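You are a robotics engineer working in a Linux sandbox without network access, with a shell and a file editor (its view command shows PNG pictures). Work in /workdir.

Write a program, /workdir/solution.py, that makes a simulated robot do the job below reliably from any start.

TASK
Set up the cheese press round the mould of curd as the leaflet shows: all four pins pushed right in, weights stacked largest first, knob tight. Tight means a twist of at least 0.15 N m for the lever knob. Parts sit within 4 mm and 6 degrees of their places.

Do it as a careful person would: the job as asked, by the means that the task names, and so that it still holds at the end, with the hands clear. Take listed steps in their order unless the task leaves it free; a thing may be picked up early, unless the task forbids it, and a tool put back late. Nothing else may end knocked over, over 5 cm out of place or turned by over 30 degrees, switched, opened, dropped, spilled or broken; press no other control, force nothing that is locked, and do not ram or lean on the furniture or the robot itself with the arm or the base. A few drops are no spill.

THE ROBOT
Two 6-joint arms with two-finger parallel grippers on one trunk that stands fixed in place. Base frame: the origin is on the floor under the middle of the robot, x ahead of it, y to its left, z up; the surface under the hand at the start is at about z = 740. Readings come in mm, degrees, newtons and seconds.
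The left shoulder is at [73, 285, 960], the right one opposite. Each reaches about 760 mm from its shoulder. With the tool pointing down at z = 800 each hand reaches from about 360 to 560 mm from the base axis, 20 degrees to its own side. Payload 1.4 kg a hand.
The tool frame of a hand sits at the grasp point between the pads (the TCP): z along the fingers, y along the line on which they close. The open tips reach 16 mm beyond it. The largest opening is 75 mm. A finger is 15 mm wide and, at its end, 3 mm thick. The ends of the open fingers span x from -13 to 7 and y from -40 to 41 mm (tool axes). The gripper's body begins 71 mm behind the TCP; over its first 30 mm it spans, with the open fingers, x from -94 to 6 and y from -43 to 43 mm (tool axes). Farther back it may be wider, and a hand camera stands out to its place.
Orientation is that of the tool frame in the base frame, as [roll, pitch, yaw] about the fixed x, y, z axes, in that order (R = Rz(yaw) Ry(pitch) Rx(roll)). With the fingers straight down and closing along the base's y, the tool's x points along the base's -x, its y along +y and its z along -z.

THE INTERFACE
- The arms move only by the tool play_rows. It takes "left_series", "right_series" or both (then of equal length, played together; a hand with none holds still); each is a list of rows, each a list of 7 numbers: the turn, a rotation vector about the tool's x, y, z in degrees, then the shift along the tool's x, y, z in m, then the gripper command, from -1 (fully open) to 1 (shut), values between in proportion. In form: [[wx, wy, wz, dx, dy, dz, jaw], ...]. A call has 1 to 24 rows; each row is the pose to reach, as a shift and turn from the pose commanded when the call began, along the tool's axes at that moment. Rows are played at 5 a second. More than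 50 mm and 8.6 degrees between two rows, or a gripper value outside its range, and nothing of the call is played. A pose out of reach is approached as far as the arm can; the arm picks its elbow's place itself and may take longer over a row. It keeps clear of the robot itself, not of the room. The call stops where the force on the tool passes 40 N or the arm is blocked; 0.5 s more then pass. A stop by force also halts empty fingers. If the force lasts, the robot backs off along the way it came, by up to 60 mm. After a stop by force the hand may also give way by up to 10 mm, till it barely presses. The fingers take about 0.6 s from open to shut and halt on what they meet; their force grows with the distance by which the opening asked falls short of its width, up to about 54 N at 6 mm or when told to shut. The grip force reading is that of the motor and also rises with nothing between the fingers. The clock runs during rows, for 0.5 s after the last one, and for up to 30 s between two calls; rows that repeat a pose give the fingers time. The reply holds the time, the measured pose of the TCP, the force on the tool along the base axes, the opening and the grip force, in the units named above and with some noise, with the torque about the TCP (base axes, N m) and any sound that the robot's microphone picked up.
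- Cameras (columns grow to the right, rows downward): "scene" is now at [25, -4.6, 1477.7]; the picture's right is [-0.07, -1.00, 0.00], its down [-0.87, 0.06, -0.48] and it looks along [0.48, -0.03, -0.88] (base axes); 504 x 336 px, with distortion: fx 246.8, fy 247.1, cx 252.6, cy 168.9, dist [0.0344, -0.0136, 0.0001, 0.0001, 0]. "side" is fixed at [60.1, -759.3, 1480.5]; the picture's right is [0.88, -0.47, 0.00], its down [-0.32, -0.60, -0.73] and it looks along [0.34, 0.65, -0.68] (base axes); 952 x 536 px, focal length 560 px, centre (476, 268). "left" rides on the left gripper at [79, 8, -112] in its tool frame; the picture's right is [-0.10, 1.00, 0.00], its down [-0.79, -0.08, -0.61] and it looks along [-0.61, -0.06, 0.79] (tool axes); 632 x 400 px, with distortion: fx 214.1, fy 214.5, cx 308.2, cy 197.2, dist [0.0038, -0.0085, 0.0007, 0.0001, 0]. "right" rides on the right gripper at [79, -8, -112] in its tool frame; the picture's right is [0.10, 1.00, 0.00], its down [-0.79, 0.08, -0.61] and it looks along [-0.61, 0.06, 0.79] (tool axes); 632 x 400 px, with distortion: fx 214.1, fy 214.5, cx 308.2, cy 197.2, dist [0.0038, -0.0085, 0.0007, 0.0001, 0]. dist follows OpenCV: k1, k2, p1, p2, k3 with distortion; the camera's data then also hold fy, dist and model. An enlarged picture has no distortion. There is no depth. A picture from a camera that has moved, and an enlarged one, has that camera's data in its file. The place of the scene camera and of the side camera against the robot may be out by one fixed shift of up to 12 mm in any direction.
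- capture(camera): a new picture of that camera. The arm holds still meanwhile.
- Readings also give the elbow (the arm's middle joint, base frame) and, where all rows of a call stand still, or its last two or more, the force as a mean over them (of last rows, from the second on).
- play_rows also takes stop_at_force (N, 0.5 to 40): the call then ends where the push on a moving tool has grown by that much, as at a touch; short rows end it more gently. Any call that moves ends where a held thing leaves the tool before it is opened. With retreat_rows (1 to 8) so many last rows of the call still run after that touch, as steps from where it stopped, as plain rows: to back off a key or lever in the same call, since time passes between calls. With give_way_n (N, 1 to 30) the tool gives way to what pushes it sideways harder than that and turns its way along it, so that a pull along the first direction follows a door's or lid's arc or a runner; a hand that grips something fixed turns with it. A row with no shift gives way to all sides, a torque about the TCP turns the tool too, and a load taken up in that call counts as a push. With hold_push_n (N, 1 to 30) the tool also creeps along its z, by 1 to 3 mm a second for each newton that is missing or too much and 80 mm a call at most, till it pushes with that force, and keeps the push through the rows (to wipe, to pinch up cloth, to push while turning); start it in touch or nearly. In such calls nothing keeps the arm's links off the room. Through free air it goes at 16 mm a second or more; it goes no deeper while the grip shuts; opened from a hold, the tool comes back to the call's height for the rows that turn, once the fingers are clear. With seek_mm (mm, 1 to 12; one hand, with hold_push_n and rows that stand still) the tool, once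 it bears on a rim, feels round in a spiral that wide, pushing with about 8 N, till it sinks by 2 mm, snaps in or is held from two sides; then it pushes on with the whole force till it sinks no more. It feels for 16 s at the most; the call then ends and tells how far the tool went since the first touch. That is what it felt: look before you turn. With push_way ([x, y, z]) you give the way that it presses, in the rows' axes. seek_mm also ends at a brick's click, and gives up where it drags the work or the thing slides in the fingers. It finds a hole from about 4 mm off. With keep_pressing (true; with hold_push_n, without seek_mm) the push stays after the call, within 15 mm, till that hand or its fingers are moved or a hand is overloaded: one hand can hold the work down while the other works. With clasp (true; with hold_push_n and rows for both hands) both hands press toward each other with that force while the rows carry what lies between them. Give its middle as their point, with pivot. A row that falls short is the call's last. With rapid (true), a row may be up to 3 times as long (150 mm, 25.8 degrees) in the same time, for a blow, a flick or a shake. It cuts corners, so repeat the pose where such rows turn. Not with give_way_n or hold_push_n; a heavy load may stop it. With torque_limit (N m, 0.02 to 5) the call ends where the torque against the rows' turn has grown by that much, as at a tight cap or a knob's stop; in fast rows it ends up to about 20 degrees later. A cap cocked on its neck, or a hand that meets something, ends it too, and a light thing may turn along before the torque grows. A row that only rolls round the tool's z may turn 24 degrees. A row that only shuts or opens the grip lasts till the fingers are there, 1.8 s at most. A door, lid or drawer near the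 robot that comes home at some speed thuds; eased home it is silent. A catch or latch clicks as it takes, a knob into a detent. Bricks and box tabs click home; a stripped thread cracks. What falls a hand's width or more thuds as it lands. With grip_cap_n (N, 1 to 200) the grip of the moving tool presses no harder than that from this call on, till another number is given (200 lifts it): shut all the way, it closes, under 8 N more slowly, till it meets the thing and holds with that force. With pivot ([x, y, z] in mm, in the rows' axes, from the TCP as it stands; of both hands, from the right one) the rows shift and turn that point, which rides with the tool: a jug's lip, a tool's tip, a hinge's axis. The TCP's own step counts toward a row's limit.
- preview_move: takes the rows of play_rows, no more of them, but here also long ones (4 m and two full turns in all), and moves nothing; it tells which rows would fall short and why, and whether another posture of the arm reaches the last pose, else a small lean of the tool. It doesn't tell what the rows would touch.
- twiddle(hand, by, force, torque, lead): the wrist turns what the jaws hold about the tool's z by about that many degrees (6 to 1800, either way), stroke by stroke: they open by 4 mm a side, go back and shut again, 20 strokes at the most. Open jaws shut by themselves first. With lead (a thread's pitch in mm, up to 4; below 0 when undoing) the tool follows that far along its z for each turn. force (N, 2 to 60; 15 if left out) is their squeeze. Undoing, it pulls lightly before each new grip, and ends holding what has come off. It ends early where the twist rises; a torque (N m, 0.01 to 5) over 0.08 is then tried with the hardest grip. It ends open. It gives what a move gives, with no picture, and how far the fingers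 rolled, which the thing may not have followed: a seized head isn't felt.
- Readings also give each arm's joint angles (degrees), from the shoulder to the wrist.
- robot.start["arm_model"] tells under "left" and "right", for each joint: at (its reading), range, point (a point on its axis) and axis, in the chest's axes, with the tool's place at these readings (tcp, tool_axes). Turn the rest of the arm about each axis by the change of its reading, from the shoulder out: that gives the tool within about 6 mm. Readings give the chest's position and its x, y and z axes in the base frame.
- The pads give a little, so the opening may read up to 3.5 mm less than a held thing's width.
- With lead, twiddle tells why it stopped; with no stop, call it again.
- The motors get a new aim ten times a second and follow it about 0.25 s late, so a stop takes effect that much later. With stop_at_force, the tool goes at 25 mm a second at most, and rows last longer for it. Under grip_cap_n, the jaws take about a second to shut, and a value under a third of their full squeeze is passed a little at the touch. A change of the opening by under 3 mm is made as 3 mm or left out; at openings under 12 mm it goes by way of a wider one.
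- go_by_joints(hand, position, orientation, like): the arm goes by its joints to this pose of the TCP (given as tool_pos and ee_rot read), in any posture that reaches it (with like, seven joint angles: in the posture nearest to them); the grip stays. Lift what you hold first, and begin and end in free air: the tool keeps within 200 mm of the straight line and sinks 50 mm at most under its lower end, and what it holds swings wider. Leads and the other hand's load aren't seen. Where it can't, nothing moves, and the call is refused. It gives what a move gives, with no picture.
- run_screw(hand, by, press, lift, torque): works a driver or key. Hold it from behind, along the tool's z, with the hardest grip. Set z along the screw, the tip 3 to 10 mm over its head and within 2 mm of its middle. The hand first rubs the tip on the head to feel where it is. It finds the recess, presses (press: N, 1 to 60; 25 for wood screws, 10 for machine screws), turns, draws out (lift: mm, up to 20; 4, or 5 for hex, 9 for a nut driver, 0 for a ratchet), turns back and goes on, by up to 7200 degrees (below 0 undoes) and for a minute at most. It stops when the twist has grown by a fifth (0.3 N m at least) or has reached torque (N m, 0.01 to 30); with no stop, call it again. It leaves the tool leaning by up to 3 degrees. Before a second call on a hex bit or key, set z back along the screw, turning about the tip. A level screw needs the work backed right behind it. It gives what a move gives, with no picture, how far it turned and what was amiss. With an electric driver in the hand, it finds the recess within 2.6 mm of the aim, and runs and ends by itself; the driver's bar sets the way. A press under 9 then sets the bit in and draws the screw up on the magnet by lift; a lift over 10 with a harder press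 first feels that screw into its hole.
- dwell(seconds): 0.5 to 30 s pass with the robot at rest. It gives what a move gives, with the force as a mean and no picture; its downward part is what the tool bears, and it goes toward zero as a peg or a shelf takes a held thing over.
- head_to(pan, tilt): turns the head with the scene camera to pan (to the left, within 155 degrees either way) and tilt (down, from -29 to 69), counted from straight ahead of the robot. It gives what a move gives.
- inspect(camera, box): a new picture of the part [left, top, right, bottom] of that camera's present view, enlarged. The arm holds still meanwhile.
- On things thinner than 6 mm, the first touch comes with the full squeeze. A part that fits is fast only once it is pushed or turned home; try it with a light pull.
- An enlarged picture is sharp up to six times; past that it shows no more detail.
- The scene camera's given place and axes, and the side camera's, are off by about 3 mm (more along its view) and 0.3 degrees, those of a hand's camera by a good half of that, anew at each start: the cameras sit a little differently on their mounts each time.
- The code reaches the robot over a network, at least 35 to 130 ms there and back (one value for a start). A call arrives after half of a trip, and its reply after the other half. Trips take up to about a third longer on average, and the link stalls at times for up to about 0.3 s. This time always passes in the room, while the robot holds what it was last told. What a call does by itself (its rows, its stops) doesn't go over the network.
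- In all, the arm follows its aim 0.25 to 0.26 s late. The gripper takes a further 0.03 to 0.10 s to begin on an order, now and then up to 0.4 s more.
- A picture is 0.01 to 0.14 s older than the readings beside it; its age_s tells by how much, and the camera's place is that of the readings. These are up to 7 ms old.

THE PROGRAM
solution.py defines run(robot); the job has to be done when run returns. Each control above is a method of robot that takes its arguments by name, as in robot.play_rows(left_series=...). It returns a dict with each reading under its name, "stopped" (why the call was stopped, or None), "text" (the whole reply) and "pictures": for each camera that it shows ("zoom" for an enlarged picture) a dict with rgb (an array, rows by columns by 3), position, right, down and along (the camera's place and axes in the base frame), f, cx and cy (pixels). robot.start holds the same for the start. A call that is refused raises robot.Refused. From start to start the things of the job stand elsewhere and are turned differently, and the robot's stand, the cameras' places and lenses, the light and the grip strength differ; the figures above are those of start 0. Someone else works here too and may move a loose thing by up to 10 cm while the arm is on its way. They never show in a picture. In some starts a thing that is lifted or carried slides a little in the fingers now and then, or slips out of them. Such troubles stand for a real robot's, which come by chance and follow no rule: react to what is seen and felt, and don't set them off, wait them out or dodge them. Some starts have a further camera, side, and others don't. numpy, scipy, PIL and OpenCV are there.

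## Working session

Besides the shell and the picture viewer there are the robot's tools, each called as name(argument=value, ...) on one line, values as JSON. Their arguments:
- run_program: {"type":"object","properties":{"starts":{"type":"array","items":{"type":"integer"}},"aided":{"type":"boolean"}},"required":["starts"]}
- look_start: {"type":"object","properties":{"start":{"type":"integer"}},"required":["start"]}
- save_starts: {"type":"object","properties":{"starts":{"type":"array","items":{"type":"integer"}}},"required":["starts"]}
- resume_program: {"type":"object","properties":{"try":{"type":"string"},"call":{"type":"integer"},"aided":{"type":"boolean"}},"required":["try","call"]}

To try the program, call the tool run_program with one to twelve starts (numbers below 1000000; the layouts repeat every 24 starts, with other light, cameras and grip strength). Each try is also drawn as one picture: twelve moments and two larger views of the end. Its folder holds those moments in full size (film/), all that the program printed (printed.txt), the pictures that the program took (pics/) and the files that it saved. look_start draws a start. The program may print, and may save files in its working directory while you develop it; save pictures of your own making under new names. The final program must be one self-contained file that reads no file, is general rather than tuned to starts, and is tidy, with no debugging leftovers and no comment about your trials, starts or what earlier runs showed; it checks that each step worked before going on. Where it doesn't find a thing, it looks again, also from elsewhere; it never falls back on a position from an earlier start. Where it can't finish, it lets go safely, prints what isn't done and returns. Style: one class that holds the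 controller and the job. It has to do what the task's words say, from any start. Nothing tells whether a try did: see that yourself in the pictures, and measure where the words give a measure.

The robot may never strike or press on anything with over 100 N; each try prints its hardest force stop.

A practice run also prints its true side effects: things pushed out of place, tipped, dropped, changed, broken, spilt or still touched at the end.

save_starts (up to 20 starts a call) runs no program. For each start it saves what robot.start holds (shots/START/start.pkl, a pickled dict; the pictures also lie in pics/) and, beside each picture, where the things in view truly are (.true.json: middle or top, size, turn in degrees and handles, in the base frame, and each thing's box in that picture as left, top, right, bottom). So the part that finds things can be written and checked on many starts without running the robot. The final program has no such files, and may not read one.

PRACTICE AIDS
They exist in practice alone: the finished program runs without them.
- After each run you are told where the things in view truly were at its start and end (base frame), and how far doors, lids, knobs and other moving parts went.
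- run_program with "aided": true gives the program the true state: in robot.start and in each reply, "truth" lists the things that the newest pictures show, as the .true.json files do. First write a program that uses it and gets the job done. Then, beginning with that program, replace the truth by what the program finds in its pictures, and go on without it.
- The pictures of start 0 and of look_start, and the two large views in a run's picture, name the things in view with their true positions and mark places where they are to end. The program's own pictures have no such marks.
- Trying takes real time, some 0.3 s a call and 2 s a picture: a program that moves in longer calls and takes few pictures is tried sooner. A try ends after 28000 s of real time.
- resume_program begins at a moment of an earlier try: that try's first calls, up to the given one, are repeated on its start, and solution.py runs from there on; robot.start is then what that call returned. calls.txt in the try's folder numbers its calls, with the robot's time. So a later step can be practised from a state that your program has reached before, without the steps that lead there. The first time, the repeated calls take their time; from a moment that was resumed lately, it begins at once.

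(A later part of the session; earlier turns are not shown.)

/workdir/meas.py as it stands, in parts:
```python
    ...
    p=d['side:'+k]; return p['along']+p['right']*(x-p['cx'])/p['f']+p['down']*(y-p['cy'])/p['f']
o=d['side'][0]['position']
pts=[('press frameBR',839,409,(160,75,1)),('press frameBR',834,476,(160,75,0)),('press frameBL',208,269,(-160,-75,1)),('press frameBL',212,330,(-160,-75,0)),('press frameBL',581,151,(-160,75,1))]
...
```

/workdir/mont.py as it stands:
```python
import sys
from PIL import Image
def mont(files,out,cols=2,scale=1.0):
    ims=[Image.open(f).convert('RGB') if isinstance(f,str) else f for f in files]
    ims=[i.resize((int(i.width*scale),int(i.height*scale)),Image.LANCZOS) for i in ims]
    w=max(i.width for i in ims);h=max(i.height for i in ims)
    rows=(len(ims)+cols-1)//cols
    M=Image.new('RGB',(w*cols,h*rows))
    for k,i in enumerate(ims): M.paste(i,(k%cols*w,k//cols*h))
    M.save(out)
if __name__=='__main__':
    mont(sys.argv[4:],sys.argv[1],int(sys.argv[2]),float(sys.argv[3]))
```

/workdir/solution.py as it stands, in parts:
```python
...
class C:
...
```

```bash
mkdir -p /workdir/src; cd /workdir; cat > src/a_geom.py <<'E'
"""Sets up a lever cheese press with two soft arms.

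The parts are known by their shapes. Their outlines are fitted to the pictures of the head's camera to lay
out the table, and to those of the hands' cameras to tell where a hand and what it holds truly are.
Lengths are in mm, poses are 4 x 4 matrices in the base frame, angles are in degrees unless said otherwise.
"""
import itertools
from types import SimpleNamespace as Record

import cv2
import numpy as np
from scipy.spatial import ConvexHull
from scipy.spatial.transform import Rotation

X, Y, Z = np.eye(3)
TABLE = 740.0


# ---------------------------------------------------------------------------------------------- poses

def unit(v):
    return v / (np.linalg.norm(v, axis=-1, keepdims=True) + 1e-12)


def turn(vector):
    """The matrix of a rotation vector given in degrees."""
    return cv2.Rodrigues(np.radians(np.asarray(vector, float)))[0]


def turn_of(matrix):
    return Rotation.from_matrix(matrix[:3, :3]).as_rotvec(degrees=True)


def pose(position=(0, 0, 0), rotation=None):
    result = np.eye(4)
    result[:3, 3] = position
    if rotation is not None:
        result[:3, :3] = rotation
    return result


def upright(position, yaw=0.0):
    return pose(position, turn(Z * yaw))


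def inverse(a):
    return pose(-a[:3, :3].T @ a[:3, 3], a[:3, :3].T)


def carry(a, points):
    return np.asarray(points, float) @ a[:3, :3].T + a[:3, 3]


def shifted(a, by):
    return pose(a[:3, 3] + by, a[:3, :3])


def about(centre, vector):
    """The motion that turns by a rotation vector about a point."""
    rotation = turn(vector)
    return pose(centre - rotation @ centre, rotation)


def between(a, b, share):
    return pose(a[:3, 3] + share * (b[:3, 3] - a[:3, 3]), turn(share * turn_of(b @ inverse(a))) @ a[:3, :3])


def apart(a, b):
    """The distance and the angle between two poses."""
    return np.linalg.norm(a[:3, 3] - b[:3, 3]), np.linalg.norm(turn_of(a @ inverse(b)))


def bearing(vector):
    return np.degrees(np.arctan2(vector[1], vector[0]))


def wrap(angle, period=360.0):
    return (angle + period / 2) % period - period / 2


def angle_between(a, b):
    return np.degrees(np.arccos(np.clip(unit(a) @ unit(b), -1, 1)))


# --------------------------------------------------------------------------------------------- shapes

COLOURS = dict(table=(105, 135, 175), room=(190, 182, 170), wood=(195, 150, 95), brown=(140, 78, 62),
               white=(200, 195, 195), steel=(160, 165, 180), curd=(175, 160, 115), black=(48, 50, 58),
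               red=(180, 50, 60), green=(50, 125, 80), yellow=(205, 185, 75))
COLOUR = {name: index for index, name in enumerate(COLOURS)}


def hull(corners, colour="black"):
    planes = np.unique(ConvexHull(corners).equations.round(6), axis=0)
    return Record(planes=planes, corners=np.asarray(corners, float), colour=COLOUR[colour], straight=False)


def block(x, y, z, colour="black"):
    """A box by its spans; a single number is a width about zero."""
    spans = [sorted(s) if np.ndim(s) else [-s / 2, s / 2] for s in (x, y, z)]
    planes = np.array([[*(sign * axis), -sign * span[sign > 0]]
                       for axis, span in zip(np.eye(3), spans) for sign in (-1, 1)])
    return Record(planes=planes, corners=np.array(list(itertools.product(*spans)), float), spans=spans,
                  colour=COLOUR[colour], straight=True)


def rod(radius, span, colour="black", at=(0, 0, 0), axis=Z, bevel=(0, 0)):
    """A cylinder along an axis through a point; its two ends may be bevelled."""
    side = Y if axis[0] else X
    frame = pose(at, np.c_[side, np.cross(axis, side), axis])
    corners = carry(frame, list(itertools.product((-radius, radius), (-radius, radius), span)))
    return Record(planes=None, radius=radius, span=span, frame=frame, back=inverse(frame), bevel=bevel,
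                  corners=corners, colour=COLOUR[colour])


def piece_distance(piece, points):
    if piece.planes is not None:
        over = points @ piece.planes[:, :3].T + piece.planes[:, 3]
        if not piece.straight:
            return over.max(1)
    else:
        local = carry(piece.back, points)
        over = np.c_[np.hypot(local[:, 0], local[:, 1]) - piece.radius,
                     np.maximum(piece.span[0] - local[:, 2], local[:, 2] - piece.span[1])]
    return np.linalg.norm(np.maximum(over, 0), axis=1) + np.minimum(over.max(1), 0)


def distance(form, points):
    """The signed distance of points from a shape, in the shape's own axes."""
    result = np.min([piece_distance(piece, points) for piece in form.pieces], axis=0)
    for cut in form.cuts:
        result = np.maximum(result, -piece_distance(cut, points))
    return result


def piece_crossing(piece, origin, rays):
    """Where rays enter and leave a convex piece; they miss it where entering comes later."""
    if piece.planes is not None:
        rate = rays @ piece.planes[:, :3].T + 1e-12
        at = -(piece.planes[:, :3] @ origin + piece.planes[:, 3]) / rate
        return np.where(rate < 0, at, -np.inf).max(1), np.where(rate > 0, at, np.inf).min(1)
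    start, way = carry(piece.back, origin), rays @ piece.frame[:3, :3] + 1e-12
    square, along = (way[:, :2] ** 2).sum(1), way[:, :2] @ start[:2]
    gap = along ** 2 - square * (start[:2] @ start[:2] - piece.radius ** 2)
    root = np.sqrt(np.maximum(gap, 0))
    ends = (np.array(piece.span)[:, None] - start[2]) / way[:, 2]
    enter, leave = np.maximum((-along - root) / square, ends.min(0)), np.minimum((root - along) / square, ends.max(0))
    return np.where(gap > 0, enter, np.inf), leave


def cast(things, origin, rays):
    """How far each unit ray goes, and the colour that it meets."""
    reach = np.where(rays[:, 2] < -0.05, (TABLE - origin[2]) / np.minimum(rays[:, 2], -0.05), 1e4)
    colour = np.where(reach < 1e4, COLOUR["table"], COLOUR["room"])
    reach = np.full(len(rays), 1e4)
    for thing in things:
        form, start, way = thing.form, carry(inverse(thing.pose), origin), rays @ thing.pose[:3, :3]
        near = np.flatnonzero(np.linalg.norm(np.cross(way, form.centre - start), axis=1) < form.radius)
        if not len(near):
            continue
        way = way[near]
        gaps = [piece_crossing(cut, start, way) for cut in form.cuts]
        for piece in form.pieces:
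            enter, leave = piece_crossing(piece, start, way)
            for gap_in, gap_out in gaps:
                enter = np.where((gap_in <= enter) & (enter < gap_out), gap_out, enter)
            first = (enter < leave) & (enter > 0) & (enter < reach[near])
            reach[near[first]], colour[near[first]] = enter[first], piece.colour
    return reach, colour


def steps(low, high, spacing):
    count = max(1, round((high - low) / spacing))
    return low + (np.arange(count) + 0.5) * (high - low) / count


def piece_edges(piece, spacing):
    """Points on a piece's edges, each with the edge's direction and two directions across it."""
    rows = []
    if piece.planes is None:
        for end, bevel, inward in zip(piece.span, piece.bevel, (1, -1)):
            for angle in steps(0, 2 * np.pi, min(spacing / piece.radius, 0.3)):
                out = np.array([np.cos(angle), np.sin(angle), 0])
                corner = out * piece.radius + Z * end
                shapes = [corner - out * bevel, corner + Z * inward * bevel] if bevel else [corner]
                rows += [[point, np.cross(Z, out), out, Z, corner] for point in shapes]
        rows = np.array(rows) @ piece.frame[:3, :3].T
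        rows[:, [0, 4]] += piece.frame[:3, 3]
    elif piece.straight:
        for k in range(3):
            i, j = (k + 1) % 3, (k + 2) % 3
            for a, b, c in itertools.product(piece.spans[i], piece.spans[j], steps(*piece.spans[k], spacing)):
                point = np.roll([c, a, b], k)
                rows.append([point, *np.eye(3)[[k, i, j]], point])
    return np.array(rows, float).reshape(-1, 5, 3)


def shape(pieces, cuts=(), rims=(), spacing=1.5):
    """A solid made of pieces less cuts, with points along its true edges; rims add only their edges."""
    form = Record(pieces=list(pieces), cuts=list(cuts))
    corners = np.vstack([piece.corners for piece in pieces])
    form.low, form.high = corners.min(0), corners.max(0)
    form.centre, form.radius = (form.low + form.high) / 2, np.linalg.norm(form.high - form.low) / 2
    rows = np.vstack([piece_edges(piece, spacing) for piece in [*pieces, *cuts, *rims]])
    filled = sum(distance(form, rows[:, 4] + 0.2 * (i * rows[:, 2] + j * rows[:, 3])) < 0
                 for i in (-1, 1) for j in (-1, 1)) if len(rows) else np.zeros(0)
    rows = rows[filled % 2 == 1]
    form.points, form.tangents, form.spacing = rows[:, 0], rows[:, 1], spacing
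    return form


def outline(form, eye):
    """The edges of a shape, with the sides of its cylinders as they are seen from the eye."""
    points, tangents = [form.points], [form.tangents]
    for piece in form.pieces:
        if piece.planes is None:
            local = carry(piece.back, eye)
            spread = np.arccos(min(piece.radius / (np.hypot(*local[:2]) + 1e-9), 1))
            heights = steps(piece.span[0] + piece.bevel[0], piece.span[1] - piece.bevel[1], form.spacing)
            for angle in np.arctan2(local[1], local[0]) + np.array([-spread, spread]):
                out = np.array([np.cos(angle), np.sin(angle), 0])
                line = carry(piece.frame, out * piece.radius + np.outer(heights, Z))
                line = line[np.abs(distance(form, line + 0.2 * piece.frame[:3, :3] @ out) - 0.2) < 0.1]
                points.append(line)
                tangents.append(np.tile(piece.frame[:3, 2], (len(line), 1)))
    return np.vstack(points), np.vstack(tangents)
E
cat > src/c_vision.py <<'E'


# --------------------------------------------------------------------------------------------- vision

FEATURES = np.array([[0.25, 0.25, 0.25], [0.7, 0.0, -0.7], [-0.5, 1.0, -0.5]])


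def contrast_table():
    """For each pair of colours, the way in which the features must change from one to the other, if known."""
    values = np.log(np.array(list(COLOURS.values()), float)) @ FEATURES.T
    change = values[None] - values[:, None]
    dark = np.arange(len(values)) == COLOUR["black"]
    change[..., 0] *= np.where(dark[None] | dark[:, None], 1.0, 0.15)
    return np.where(np.linalg.norm(change, axis=-1, keepdims=True) > 0.3, unit(change), 0.0)


CONTRAST = contrast_table()


def make_view(picture):
    rgb = picture["rgb"].astype(np.float32)
    axes = Rotation.from_matrix(np.c_[picture["right"], picture["down"], picture["along"]]).as_matrix()
    return Record(pose=pose(picture["position"], axes), rgb=rgb, size=np.array(rgb.shape[1::-1]), slopes={},
                  focal=np.array([picture["f"], picture.get("fy", picture["f"])]),
                  middle=np.array([picture["cx"], picture["cy"]]) - 0.5, bend=picture.get("dist", np.zeros(5)))


def project(view, points):
    """Pixels and depths of points."""
    local = carry(inverse(view.pose), points)
    flat = np.clip(local[..., :2] / np.maximum(local[..., 2:], 1.0), -2, 2)
    square = (flat ** 2).sum(-1, keepdims=True)
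    flat = flat * (1 + view.bend[0] * square + view.bend[1] * square ** 2) \
        + 2 * flat * (flat @ view.bend[[3, 2]])[..., None] + square * view.bend[[3, 2]]
    return flat * view.focal + view.middle, local[..., 2]


def slopes(view, blur):
    """The picture's slopes along its columns and rows, in features and relative to its brightness."""
    if blur not in view.slopes:
        smooth = cv2.GaussianBlur(view.rgb, (0, 0), blur)
        level = cv2.GaussianBlur(view.rgb.mean(2), (0, 0), 2.5 * blur)[..., None] + 25
        features = smooth @ FEATURES.T.astype(np.float32)
        view.slopes[blur] = [cv2.Sobel(features, cv2.CV_32F, *way) * (blur + 0.5) * 0.3 / level
                             for way in ((1, 0), (0, 1))]
    return view.slopes[blur]


def response(view, edges, pixels, blur):
    """How strongly the picture shows each edge at each of its pixels (edges by trials by 2)."""
    grid = pixels.astype(np.float32)
    across, down = [cv2.remap(image, grid, None, cv2.INTER_LINEAR) for image in slopes(view, blur)]
    change = across * edges.normal[:, None, :1] + down * edges.normal[:, None, 1:]
    along = down * edges.normal[:, None, :1] - across * edges.normal[:, None, 1:]
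    known = edges.contrast.any(1)[:, None]
    strength = np.where(known, (change * edges.contrast[:, None]).sum(2), 0.7 * np.linalg.norm(change, axis=2))
    return np.maximum(strength - 0.5 * np.linalg.norm(along, axis=2), 0)


def visible_edges(view, things, screens, gap=3.0):
    """Points on the things' edges that the view should show, about gap pixels apart."""
    eye, rows = view.pose[:3, 3], []
    for index, thing in enumerate(things):
        own, tangents = outline(thing.form, carry(inverse(thing.pose), eye))
        points, ways = carry(thing.pose, own), tangents @ thing.pose[:3, :3].T
        pixels, depth = project(view, points)
        length = np.linalg.norm(project(view, points + ways * thing.form.spacing)[0] - pixels, axis=1)
        keep = (depth > 20) & (pixels > 3).all(1) & (pixels < view.size - 4).all(1)
        keep &= (np.arange(len(own)) * 0.618 % 1 < length / gap) & (length * depth > 0.2 * view.focal[0])
        rows.append(np.c_[own, tangents, points, ways, depth, np.full(len(own), index)][keep])
    rows = np.vstack(rows)
    sight = rows[:, 6:9] - eye
    span = np.linalg.norm(sight, axis=1)
    aside = unit(np.cross(sight, rows[:, 9:12])) * (1.2 * rows[:, 12:13] / view.focal[0])
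    reach, colour = cast([*things, *screens], eye, unit(np.vstack([sight, sight - aside, sight + aside])))
    reach, colour = reach.reshape(3, -1), colour.reshape(3, -1)
    keep = (reach[0] > span - 1.5 - 2.5 * np.sqrt(np.linalg.norm(aside, axis=1))) & (reach.min(0) > span - 15)
    edges = Record(own=rows[keep, :3], tangent=rows[keep, 3:6], owner=rows[keep, 13].astype(int),
                   contrast=CONTRAST[colour[1, keep], colour[2, keep]])
    place_edges(view, things, edges)
    return edges


def place_edges(view, things, edges):
    poses = np.array([thing.pose for thing in things])[edges.owner]
    edges.point = np.einsum("nij,nj->ni", poses[:, :3, :3], edges.own) + poses[:, :3, 3]
    ways = np.einsum("nij,nj->ni", poses[:, :3, :3], edges.tangent)
    edges.pixel, edges.depth = project(view, edges.point)
    along = unit(project(view, edges.point + 0.3 * ways)[0] - edges.pixel)
    edges.normal = np.c_[-along[:, 1], along[:, 0]]


def freedom(members, centre, turns, shifts, axes=np.eye(3)):
    """Lets things or views move together; turns and shifts say how far that is likely, about or along each axis."""
    spread = np.diag(np.r_[np.broadcast_to(turns, 3), np.broadcast_to(shifts, 3)].astype(float))
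    return Record(members=members, centre=np.array(centre, float),
                  modes=np.kron(np.eye(2), axes) @ spread[:, spread.any(0)])


def pixel_rates(view, things, edges, freedoms):
    """How the edges' pixels move with each mode of each freedom (edges by 2 by modes)."""
    local = carry(inverse(view.pose), edges.point)
    lens = np.zeros((len(local), 2, 3))
    lens[:, 0, 0], lens[:, 1, 1], lens[:, :, 2] = 1, 1, -local[:, :2] / local[:, 2:]
    lens = lens * (view.focal / local[:, 2:])[..., None] @ view.pose[:3, :3].T
    blocks = []
    for free in freedoms:
        moves = np.array([any(item is member for member in free.members) for item in [*things, view]], float)
        arm = (edges.point - free.centre)[:, None]
        motion = np.cross(np.radians(free.modes[:3].T)[None], arm) + free.modes[3:].T
        blocks.append(lens @ motion.transpose(0, 2, 1) * (moves[edges.owner] - moves[-1])[:, None, None])
    return np.concatenate(blocks, axis=2)


def apply_step(freedoms, step):
    for free in freedoms:
        twist, step = free.modes @ step[:free.modes.shape[1]], step[free.modes.shape[1]:]
        motion = shifted(about(free.centre, twist[:3]), twist[3:])
        for member in free.members:
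            member.pose = motion @ member.pose


def rough_step(view, things, screens, freedoms):
    """The move within the freedoms that lays the edges best on the picture, by ever narrower random trials."""
    edges = visible_edges(view, things, screens, gap=6.0)
    size = sum(free.modes.shape[1] for free in freedoms)
    if len(edges.owner) < 8:
        return np.zeros(size)
    keep = np.arange(len(edges.owner)) * 0.382 % 1 < 260 / len(edges.owner)
    edges = Record(**{name: values[keep] for name, values in vars(edges).items()})
    rates = pixel_rates(view, things, edges, freedoms).astype(np.float32)
    power, ways = np.linalg.eigh(np.einsum("nai,naj->ij", rates, rates) / len(rates))
    rng, trials = np.random.default_rng(0), np.zeros((1, size))
    for blur, count, reach in ((3.0, 1500, np.inf), (3.0, 500, 4.0), (1.5, 500, 2.5), (1.5, 400, 1.2)):
        spread = ways * np.minimum(reach / np.sqrt(np.maximum(power, 1e-9)), 1.2 if reach == np.inf else 0.5)
        fresh = trials[rng.integers(len(trials), size=count)] + rng.normal(size=(count, size)) @ spread.T
        trials = np.vstack([trials, fresh])
        strength = response(view, edges, edges.pixel[:, None] + (rates @ trials.T).transpose(0, 2, 1), blur)
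        score = (strength / (strength + 0.1)).mean(0) - 0.002 * (trials ** 2).sum(1)
        trials = trials[np.argsort(-score)[:12]]
    return trials[0]


def edge_peaks(view, edges, width):
    """The four likeliest places of each edge along its normal, with their weights."""
    offsets = np.arange(-width, width + 0.1, 0.5)
    strength = response(view, edges, edges.pixel[:, None] + offsets[:, None] * edges.normal[:, None], 0.7)
    before, here, after = strength[:, :-2], strength[:, 1:-1], strength[:, 2:]
    weight = np.where((here > before) & (here >= after) & (here > 0.02), here ** 2 / (here ** 2 + 0.005), 0)
    place = offsets[1:-1] + 0.25 * (after - before) / np.maximum(2 * here - before - after, 1e-6)
    best = np.argsort(-weight, axis=1)[:, :4]
    return np.take_along_axis(place, best, 1), np.take_along_axis(weight, best, 1)


def fit(views, things, freedoms, screens=(), rough=False, widths=(8, 4, 2.5)):
    """Moves things and views within their freedoms till the edges lie on the pictures.

    Gives each thing the number of its edge points in view and the share of them that the pictures bear out,
    and returns the covariance of the modes.
    """
    size = sum(free.modes.shape[1] for free in freedoms)
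    total, firmness = np.zeros(size), np.eye(size)
    if rough:
        total = rough_step(views[0], things, screens, freedoms)
        apply_step(freedoms, total)
    for width in widths:
        seen = [(view, visible_edges(view, things, screens)) for view in views]
        seen = [(view, edges) for view, edges in seen if len(edges.owner)]
        if not seen:
            for thing in things:
                thing.seen, thing.support = 0, 0.0
            return firmness
        rates = np.vstack([np.einsum("na,nai->ni", edges.normal, pixel_rates(view, things, edges, freedoms))
                           for view, edges in seen])
        place, weight = map(np.vstack, zip(*[edge_peaks(view, edges, width) for view, edges in seen]))
        step = np.zeros(size)
        for spread in np.geomspace(width / 2, max(width / 6, 0.6), 10):
            miss = place - (rates @ step)[:, None]
            share = weight * np.exp(-0.5 * (miss / spread) ** 2)
            share /= (share.sum(1, keepdims=True) + 0.15) * 4 * spread ** 2
            firmness = rates.T @ (rates * share.sum(1, keepdims=True)) + np.eye(size)
            step += np.linalg.solve(firmness, rates.T @ (share * miss).sum(1) - total - step)
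        apply_step(freedoms, step)
        total += step
    owner = np.concatenate([edges.owner for _, edges in seen])
    borne = (weight * (np.abs(place - (rates @ step)[:, None]) < 1.0)).max(1)
    for index, thing in enumerate(things):
        thing.seen = int((owner == index).sum())
        thing.support = borne[owner == index].sum() / max(thing.seen, 1)
    return np.linalg.inv(firmness)
E
cat > dims.py <<'E'
from lib import *
D=dict(base=26,pa=-116,pb=56,pw=24,pd=40,sh=136,tw=24,td=30,slot=18,fa=180,fb=168,top=220,h1=158,ha=190,hb=208,hr=4.6,peg=45,pegr=4,pegh=9,
 panr=58,pant=3,panh=20,panf=3,mr=42,mt=3,mh=70,curd=42,fr=38,fh=10,br=18,bi=11,bh=42,
 gm=86,gmw=26,gmd=32,gr=11,
 lb0=-157.5,lb1=-105,lbw=30,lbh=36,lw=16,lh=20,lc0=-77,lc1=-70,lcw=26,lch=22,lhx=-91,lhz=10,ls=141.5,lsr=16,lsh=20,sr=5,sh2=68,tr=4,
 hl=14,hd=8,sd=4,wi=6,kr=13.5,kl=4.5,kc=12.5,kz=15,khub=9,rk0=-20,rk1=30,rkw=84,rkh=5)
def forms(D):
    d=Record(**D);F={}
    P=[block(320,150,(0,d.base),'wood')];C=[];R=[]
    for u,f,h in((d.pa,d.fa,d.ha),(d.pb,d.fb,d.hb)):
        P+=[block((u-d.pw/2,u+d.pw/2),d.pd,(d.base,d.sh),'wood'),block((u-d.tw/2,u+d.tw/2),d.td,(d.sh,f),'wood')]
        P+=[block((u-d.tw/2,u+d.tw/2),(s*d.slot/2,s*d.td/2),(f,d.top),'wood') for s in(-1,1)]
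        for z in (d.h1,h):
            C.append(rod(d.hr,(-30,30),at=(u,0,z),axis=Y)); R.append(rod(d.hr,(-d.td/2,d.td/2),at=(u,0,z),axis=Y))
        R.append(rod(d.hr,(-d.slot/2,d.slot/2),at=(u,0,h),axis=Y))
    c=(d.pa+d.pb)/2
    P+=[rod(d.pegr,(d.base,d.base+d.pegh),'brown',at=(c+i*d.peg,j*d.peg,0),bevel=(0,1.5)) for i in(-1,1) for j in(-1,1)]
    F['frame']=shape(P,C,R,spacing=2)
    F['pan']=shape([rod(d.panr,(0,d.panh),'steel')],[rod(d.panr-d.pant,(d.panf,40))],[rod(d.panr-d.pant,(d.panf,d.panh))])
    F['mould']=shape([rod(d.mr,(0,d.mh),'white')],[rod(d.mr-d.mt,(d.curd,99))],[rod(d.mr-d.mt,(-50,d.mh))])
    F['follower']=shape([rod(d.fr,(0,d.fh),'wood'),rod(d.br,(d.fh,d.bh),'wood')],[rod(d.bi,(d.fh,99))],[rod(d.bi,(-9,d.bh))])
    m=[(s*d.gm-d.gmw/2,s*d.gm+d.gmw/2) for s in(-1,1)]
    F['bar']=shape([block(220,50,(0,18),'brown')],[rod(d.gr,(-9,30))]+[block(x,d.gmd,(-9,30)) for x in m],[rod(d.gr,(0,18))]+[block(x,d.gmd,(0,18)) for x in m])
    F['plunger']=shape([rod(10,(0,74),'wood',bevel=(1.5,1.5))])
    F['lever']=shape([block((d.lb0,d.lb1),d.lbw,(0,d.lbh),'brown'),block((d.lb1,d.ls),d.lw,(0,d.lh),'brown'),block((d.lc0,d.lc1),d.lcw,(0,d.lch),'brown'),rod(d.lsr,(0,d.lsh),'brown',at=(d.ls,0,0)),rod(d.sr,(d.lsh,d.sh2),'steel',at=(d.ls,0,0)),rod(d.tr,(d.sh2,82),'steel',at=(d.ls,0,0))],[rod(d.hr,(-20,20),at=(d.lhx,0,d.lhz),axis=Y)],[rod(d.hr,(-d.lw/2,d.lw/2),at=(d.lhx,0,d.lhz),axis=Y)])
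    F['pin']=shape([rod(d.hd,(-35,-35+d.hl),'steel',axis=X,bevel=(1,0)),rod(d.sd,(-35+d.hl,35),'steel',axis=X,bevel=(0,2))],spacing=1)
    for n,r in(('black',28),('red',25),('green',22),('yellow',19)): F[n]=shape([rod(r,(0,12),n)],[rod(d.wi,(-9,20))],[rod(d.wi,(0,12))],spacing=1)
    F['knob']=shape([rod(d.khub,(0,d.kz)),rod(d.kr,(d.kz,29))]+[rod(d.kl,(d.kz,29),at=turn(Z*a)@X*d.kc) for a in range(0,360,60)],spacing=1)
    F['rack']=shape([block((d.rk0,d.rk1),2*d.rkw,(0,d.rkh),'wood')])
    return F
NAMES={'press frame':'frame','whey pan':'pan','cheese mould':'mould','follower disc':'follower','guide bar':'bar','plunger rod':'plunger','press lever':'lever','steel pin':'pin','black weight':'black','red weight':'red','green weight':'green','yellow weight':'yellow','lever knob':'knob'}
def things(T,F):
    out=[]
    for t in T:
        n=NAMES[t['name']];c=np.array(t['centre'])
        out.append(Record(name=n,form=F[n],pose=upright(c,t['yaw']+90) if n=='pin' else upright([c[0],c[1],740],t['yaw'])))
    pins=[t for t in out if t.name=='pin']
    if len(pins)==4: out.append(Record(name='rack',form=F['rack'],pose=pose(np.mean([p.pose[:3,3] for p in pins],0)*[1,1,0]+Z*740,pins[0].pose[:3,:3])))
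    return out
E
cat > lib.py <<'E'
import glob,pickle,sys,os,json
for _f in ('a_geom','c_vision'): exec(open('/workdir/src/%s.py'%_f).read())
from PIL import Image
from mont import mont
np.set_printoptions(precision=2,suppress=True,linewidth=200)
def draw(view,things,screens=(),k=2,crop=None,gap=2.5):
    im=cv2.resize(np.clip(view.rgb,0,255).astype(np.uint8),None,fx=k,fy=k,interpolation=cv2.INTER_CUBIC)
    e=visible_edges(view,things,screens,gap=gap)
    for p,c in zip(e.pixel,e.contrast):
        q=np.round((p+.5)*k-.5).astype(int); im[q[1]:q[1]+1+(k>2),q[0]:q[0]+1+(k>2)]=(0,255,0) if c.any() else (255,0,255)
    if crop is not None: im=im[int(crop[1]*k):int(crop[3]*k),int(crop[0]*k):int(crop[2]*k)]
    return Image.fromarray(im)
E
cat > t1.py <<'E'
from dims import *
import time
F=forms(D)
S=[]
for s in (0,1,15):
    d=pickle.load(open(f'runs/005_start{s}/zoom.pkl','rb'))
    for cam in('side','scene'):
        T=things(d[cam][1],F); v0=make_view(d[cam][0]); V={k:make_view(p) for k,p in d.items() if k.startswith(cam+':')}
        t=time.time()
        allv=[v0,*V.values()]; p0=v0.pose.copy()
        fit([v0],T,[freedom(allv,v0.pose[:3,3],.4,8)],rough=True)
        fr=[freedom(allv,v0.pose[:3,3],.4,8)]+[freedom([t],t.pose[:3,3],(0,0,.5),(.5,.5,0)) for t in T]
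        fit(list(V.values()),T,fr)
        print(s,cam,time.time()-t,v0.pose[:3,3]-p0[:3,3],turn_of(v0.pose@inverse(p0)),' '.join('%s %.2f'%(t.name,t.support) for t in T))
        S.append((T,V))
pickle.dump(S,open('S.pkl','wb'))
T,V=S[0]
mont([draw(V['side:'+k],T,k=1) for k in('press frameL','press frameBR','press leverL','steel pin')],'v/a.png',2)
E
python3 t1.py
```

```text
0 side 3.2709195613861084 [ 3.   -1.13  2.08] [-0.41  0.14  0.17] frame 0.42 pan 0.55 mould 0.69 follower 0.45 bar 0.65 plunger 0.76 lever 0.52 pin 0.36 pin 0.24 pin 0.48 pin 0.45 black 0.73 red 0.94 green 0.73 yellow 0.71 knob 0.40 rack 0.25
0 scene 2.1710426807403564 [ 5.5  -3.56 -0.41] [0.24 0.67 0.33] frame 0.55 pan 0.72 mould 0.74 follower 0.48 bar 0.71 plunger 0.68 lever 0.64 pin 0.53 pin 0.58 pin 0.56 pin 0.51 black 0.69 red 0.00 green 0.00 yellow 0.79 knob 0.46 rack 0.63
1 side 3.4651153087615967 [-2.96  0.79 -0.35] [ 0.27  0.13 -0.14] frame 0.39 pan 0.55 mould 0.57 follower 0.36 bar 0.63 plunger 0.67 lever 0.67 pin 0.40 pin 0.43 pin 0.48 pin 0.42 black 0.89 red 0.91 green 0.17 yellow 0.90 knob 0.36 rack 0.25
1 scene 2.086636781692505 [-0.11  2.31 -8.39] [ 0.04  0.6  -0.06] frame 0.62 pan 0.71 mould 0.78 follower 0.60 bar 0.73 plunger 0.69 lever 0.79 pin 0.51 pin 0.51 pin 0.59 pin 0.51 black 0.73 red 0.86 green 0.80 yellow 0.82 knob 0.47 rack 0.52
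15 side 3.052215099334717 [-1.04 -1.49 -4.67] [ 0.05 -0.22  0.1 ] frame 0.38 pan 0.60 mould 0.71 follower 0.40 bar 0.66 plunger 0.82 lever 0.54 pin 0.56 pin 0.50 pin 0.49 pin 0.50 black 0.85 red 0.85 green 0.70 yellow 0.74 knob 0.40 rack 0.32
15 scene 2.116837739944458 [-0.27 -3.   -5.63] [-0.09  0.36 -0.04] frame 0.60 pan 0.67 mould 0.78 follower 0.56 bar 0.84 plunger 0.75 lever 0.69 pin 0.56 pin 0.64 pin 0.65 pin 0.54 black 0.73 red 0.91 green 0.86 yellow 0.92 knob 0.53 rack 0.57
```

View /workdir/v/a.png

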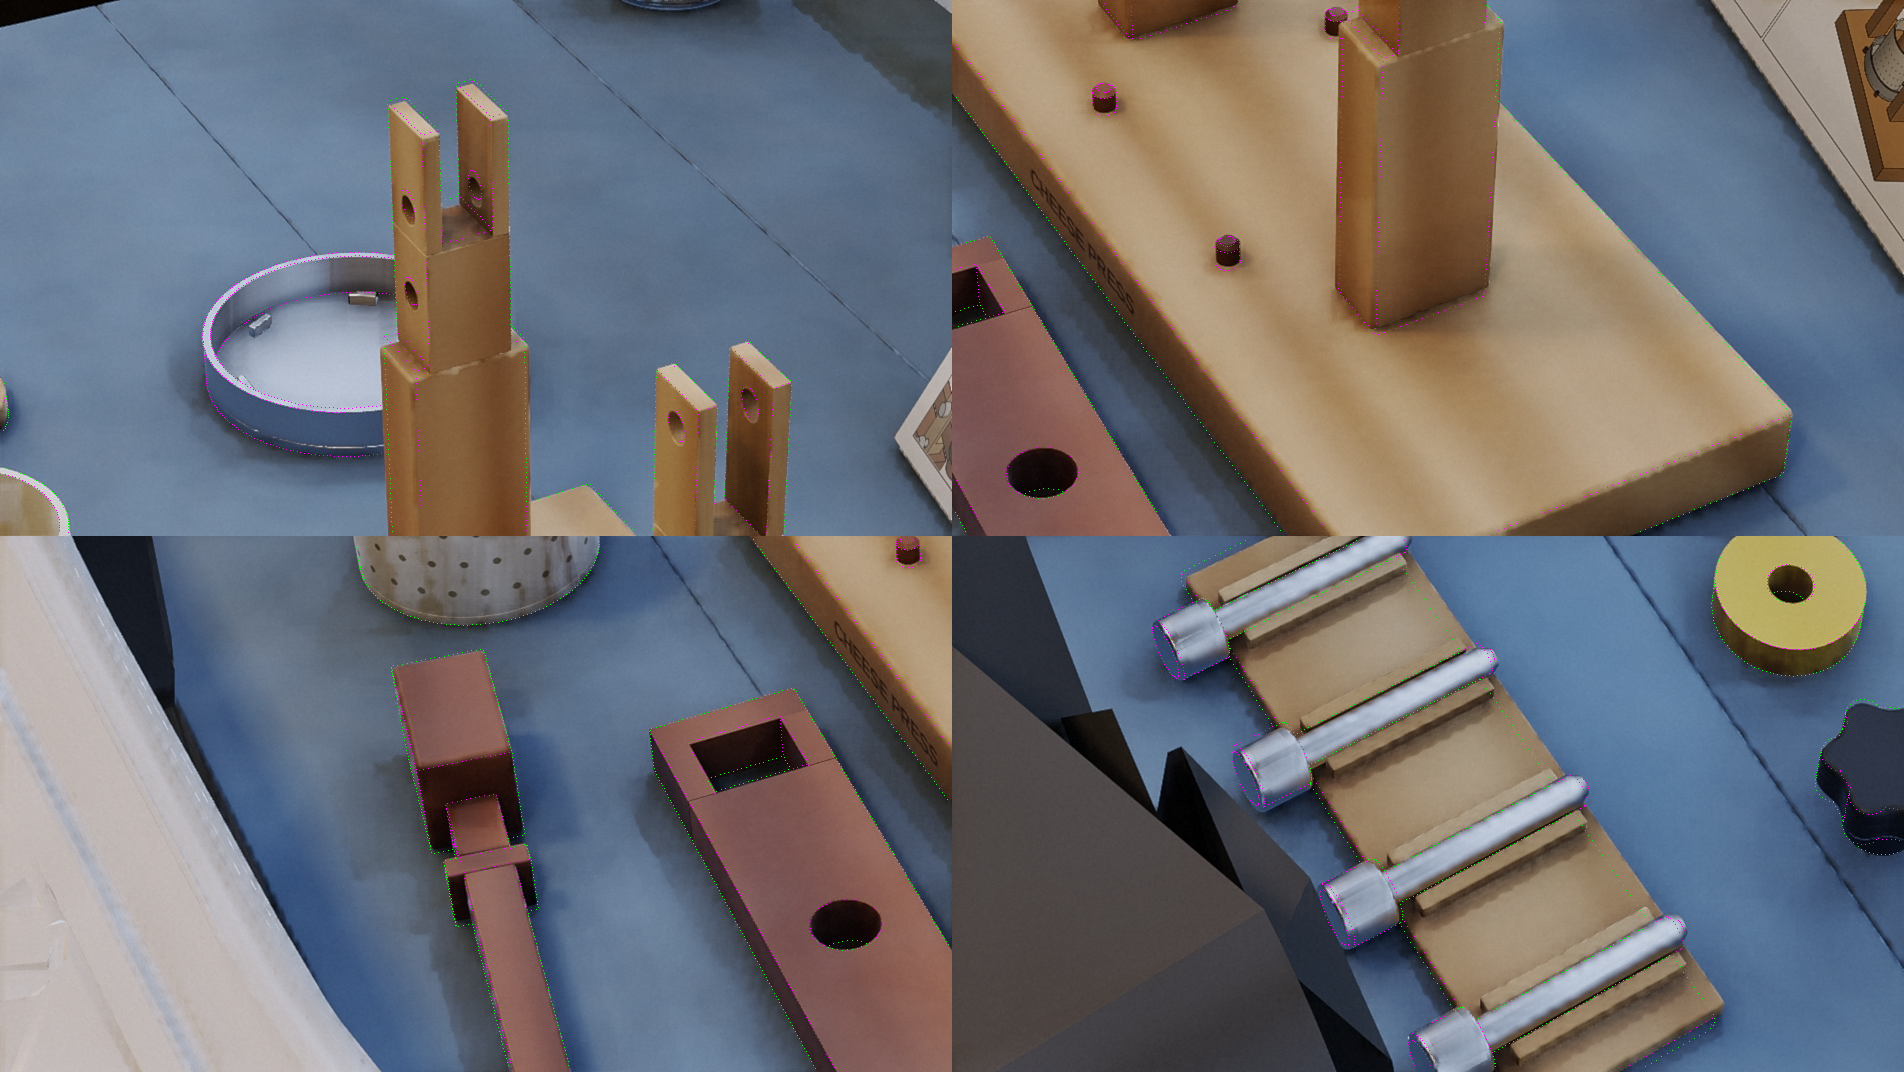

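```bash
cd /workdir; python3 - <<'E'
import re
s=open('src/a_geom.py').read()
s=s.replace('''def block(x, y, z, colour="black"):
    """A box by its spans; a single number is a width about zero."""''','''def block(x, y, z, colour="black", rounded=0.0):
    """A box by its spans; a single number is a width about zero."""''')
s=s.replace('''colour=COLOUR[colour], straight=True)''','''colour=COLOUR[colour], straight=True, rounded=rounded)''')
s=s.replace('''axis=Z, bevel=(0, 0)):
    """A cylinder along an axis through a point; its two ends may be bevelled."""''','''axis=Z, rounded=(0, 0)):
    """A cylinder along an axis through a point; the rims of its two ends may be rounded."""''')
s=s.replace('bevel=bevel,','rounded=rounded,')
a=s.index('def piece_edges');
s=s[:a]+'''def piece_edges(piece, spacing):
    """Points on a piece's edges, each with the edge's direction, its two faces' normals and its rounding."""
    rows = []
    if piece.planes is None:
        axes = piece.frame[:3, :3]
        for end, rounded, face in zip(piece.span, piece.rounded, (-Z, Z)):
            for angle in steps(0, 2 * np.pi, min(spacing / piece.radius, 0.3)):
                out = np.array([np.cos(angle), np.sin(angle), 0])
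                rows.append(np.r_[carry(piece.frame, out * piece.radius + Z * end), axes @ np.cross(Z, out),
                                  axes @ out, axes @ face, rounded])
    elif piece.straight:
        for k in range(3):
            i, j = (k + 1) % 3, (k + 2) % 3
            for a, b, along in itertools.product((0, 1), (0, 1), steps(*piece.spans[k], spacing)):
                rows.append(np.r_[np.roll([along, piece.spans[i][a], piece.spans[j][b]], k), np.roll(X, k),
                                  np.roll(X, i) * (2 * a - 1), np.roll(X, j) * (2 * b - 1), piece.rounded])
    return np.array(rows, float).reshape(-1, 13)


def shape(pieces, cuts=(), rims=(), spacing=1.5):
    """A solid made of pieces less cuts, with points along its true edges; rims add only their edges."""
    form = Record(pieces=list(pieces), cuts=list(cuts), spacing=spacing)
    corners = np.vstack([piece.corners for piece in pieces])
    form.low, form.high = corners.min(0), corners.max(0)
    form.centre, form.radius = (form.low + form.high) / 2, np.linalg.norm(form.high - form.low) / 2
    rows = np.vstack([piece_edges(piece, spacing) for piece in [*pieces, *cuts, *rims]])
    filled = sum(distance(form, rows[:, :3] + 0.2 * (i * rows[:, 6:9] + j * rows[:, 9:12])) < 0
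                 for i in (-1, 1) for j in (-1, 1))
    rows[filled != 1, 12] = 0
    form.edges = rows[filled % 2 == 1]
    return form


def outline(form, eye):
    """A shape's edges as seen from the eye: points as if sharp, points as rounded, and directions."""
    sharp, tangent, rounded = form.edges[:, :3], form.edges[:, 3:6], form.edges[:, 12:]
    corner = form.edges[:, 6:9] + form.edges[:, 9:12]
    grazing = unit(np.cross(sharp - eye, tangent))
    lean = (grazing * corner).sum(1, keepdims=True)
    bulge = np.where(np.abs(lean) > 1, grazing * np.sign(lean), unit(corner))
    rows = [np.c_[sharp, sharp + rounded * (bulge - corner), tangent]]
    for piece in form.pieces:
        if piece.planes is None:
            local, axes = carry(piece.back, eye), piece.frame[:3, :3]
            spread = np.arccos(min(piece.radius / (np.hypot(*local[:2]) + 1e-9), 1))
            heights = steps(piece.span[0] + piece.rounded[0], piece.span[1] - piece.rounded[1], form.spacing)
            for angle in np.arctan2(local[1], local[0]) + np.array([-spread, spread]):
                out = np.array([np.cos(angle), np.sin(angle), 0])
                line = carry(piece.frame, out * piece.radius + np.outer(heights, Z))
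                line = line[np.abs(distance(form, line + 0.2 * axes @ out) - 0.2) < 0.1]
                rows.append(np.c_[line, line, np.tile(axes[:, 2], (len(line), 1))])
    return np.split(np.vstack(rows), 3, axis=1)
'''
open('src/a_geom.py','w').write(s)
s=open('src/c_vision.py').read()
s=s.replace('''own, tangents = outline(thing.form, carry(inverse(thing.pose), eye))
        points, ways = carry(thing.pose, own), tangents''','''sharp, own, tangents = outline(thing.form, carry(inverse(thing.pose), eye))
        points, ways = carry(thing.pose, sharp), tangents''')
open('src/c_vision.py','w').write(s)
s=open('dims.py').read()
s=s.replace('bevel=','rounded=').replace("(0,d.base),'wood')","(0,d.base),'wood',d.rb)").replace("(d.base,d.sh),'wood')","(d.base,d.sh),'wood',d.rp)")
s=s.replace("rod(d.fr,(0,d.fh),'wood')","rod(d.fr,(0,d.fh),'wood',rounded=(d.rf,d.rf))").replace("(0,d.lbh),'brown')","(0,d.lbh),'brown',d.rlb)").replace("(0,d.lh),'brown')","(0,d.lh),'brown',d.rl)").replace("(0,d.lch),'brown')","(0,d.lch),'brown',d.rl)")
s=s.replace("rounded=(0,2)","rounded=(0,d.rt)").replace("rounded=(1,0)","rounded=(d.rh,d.rh)").replace("rounded=(1.5,1.5)","rounded=(d.rpl,d.rpl)").replace("rounded=(0,1.5)","rounded=(0,2)")
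s=s.replace("rod(d.kr,(d.kz,29))]+[rod(d.kl,(d.kz,29),","rod(d.kr,(d.kz,29),rounded=(1,1))]+[rod(d.kl,(d.kz,29),rounded=(1,1),")
s=s.replace("rkh=5)","rkh=5,rb=2,rp=2,rf=1.5,rlb=2,rl=1,rt=3,rh=1,rpl=2)")
open('dims.py','w').write(s)
E
cat > t2.py <<'E'
from dims import *
from scipy.spatial import cKDTree
S=pickle.load(open('S.pkl','rb'))
keys=[k for k in D if k not in('top','lb0','panr','mr','mh','fr','bh','panh')]
for rnd,width in enumerate((6,5,3,3)):
    F=forms(D); Fd={k:forms({**D,k:D[k]+.1}) for k in keys}
    aff={k:[n for n in F if any(len(a.corners)!=len(b.corners) or np.abs(a.corners-b.corners).max()>1e-6 or a.rounded!=b.rounded for a,b in zip(F[n].pieces+F[n].cuts,Fd[k][n].pieces+Fd[k][n].cuts))] for k in keys}
    H=np.eye(len(keys))/4;g=np.zeros(len(keys))
    for T,V in S:
        for t in T:t.form=F[t.name]
        vs=list(V.values())
        fr=[freedom(vs,vs[0].pose[:3,3],.2,3)]+[freedom([t],t.pose[:3,3],(0,0,.5),(.5,.5,0)) for t in T]
        fit(vs,T,fr,widths=(4,))
        A=[];b=[];W=[]
        for v in vs:
            e=visible_edges(v,T,())
            J=np.einsum('na,nai->ni',e.normal,pixel_rates(v,T,e,fr)); Jd=np.zeros((len(J),len(keys)))
            for i,t in enumerate(T):
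                m=np.flatnonzero(e.owner==i)
                if not len(m):continue
                eye=carry(inverse(t.pose),v.pose[:3,3])
                for j,k in enumerate(keys):
                    if t.name in aff[k]:
                        _,P,Tg=outline(Fd[k][t.name],eye)
                        dd,ii=cKDTree(np.c_[P,5*np.abs(Tg)]).query(np.c_[e.own[m],5*np.abs(e.tangent[m])])
                        dv=P[ii]-e.own[m]; dv-=e.tangent[m]*(dv*e.tangent[m]).sum(1,keepdims=True); dv[np.linalg.norm(dv,axis=1)>.2]=0
                        Jd[m,j]=((project(v,carry(t.pose,e.own[m]+dv))[0]-e.pixel[m])*e.normal[m]).sum(1)/.1
            pl,w=edge_peaks(v,e,width); sh=w*np.exp(-.5*(pl/(width/2.5))**2); sh/=sh.sum(1,keepdims=True)+.15
            A.append(np.c_[Jd,J]);W.append(sh.sum(1));b.append((sh*pl).sum(1))
        A=np.vstack(A);W=np.concatenate(W);b=np.concatenate(b);n=len(keys)
        HH=A.T@(A*W[:,None]);gg=A.T@b; HH[n:,n:]+=np.eye(len(HH)-n)
        K=np.linalg.solve(HH[n:,n:],HH[n:,:n]).T
        H+=HH[:n,:n]-K@HH[n:,:n]; g+=gg[:n]-K@gg[n:]
    x=np.linalg.solve(H,g)
    for k,dx in zip(keys,x):D[k]=round(D[k]+dx,2)
    print(rnd,np.abs(x).max())
print(', '.join('%s=%g'%kv for kv in D.items()))
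pickle.dump((S,D),open('S2.pkl','wb'))
E
time python3 t2.py
```

```text
0 2.806931023973012
1 1.1595794451094628
2 0.5281117228464701
3 0.4718909407237326
base=25.91, pa=-114.81, pb=55.26, pw=23.05, pd=42.11, sh=134.04, tw=23.64, td=29.75, slot=18.01, fa=178.11, fb=167.36, top=220, h1=157.07, ha=188.37, hb=206.87, hr=4.66, peg=44.92, pegr=3.87, pegh=8.83, panr=58, pant=3.24, panh=20, panf=3.77, mr=42, mt=3.25, mh=70, curd=41.39, fr=38, fh=9.6, br=16.93, bi=10.71, bh=42, gm=84.79, gmw=25.09, gmd=31.05, gr=10.64, lb0=-157.5, lb1=-106.45, lbw=29.77, lbh=35.45, lw=15.77, lh=19.12, lc0=-80.82, lc1=-72.81, lcw=25.67, lch=19.04, lhx=-93.62, lhz=9.27, ls=141.3, lsr=15.89, lsh=19.23, sr=4.87, sh2=68.09, tr=3.7, hl=13.37, hd=7.98, sd=3.97, wi=5.48, kr=13.95, kl=5.05, kc=11.63, kz=17.11, khub=8.61, rk0=-21.67, rk1=32.24, rkw=83.06, rkh=3.78, rb=0.65, rp=-1.39, rf=1.85, rlb=0.6, rl=-0.11, rt=2.65, rh=0.34, rpl=0.84
real	3m11.648s
user	3m14.472s
sys	0m3.759s
```

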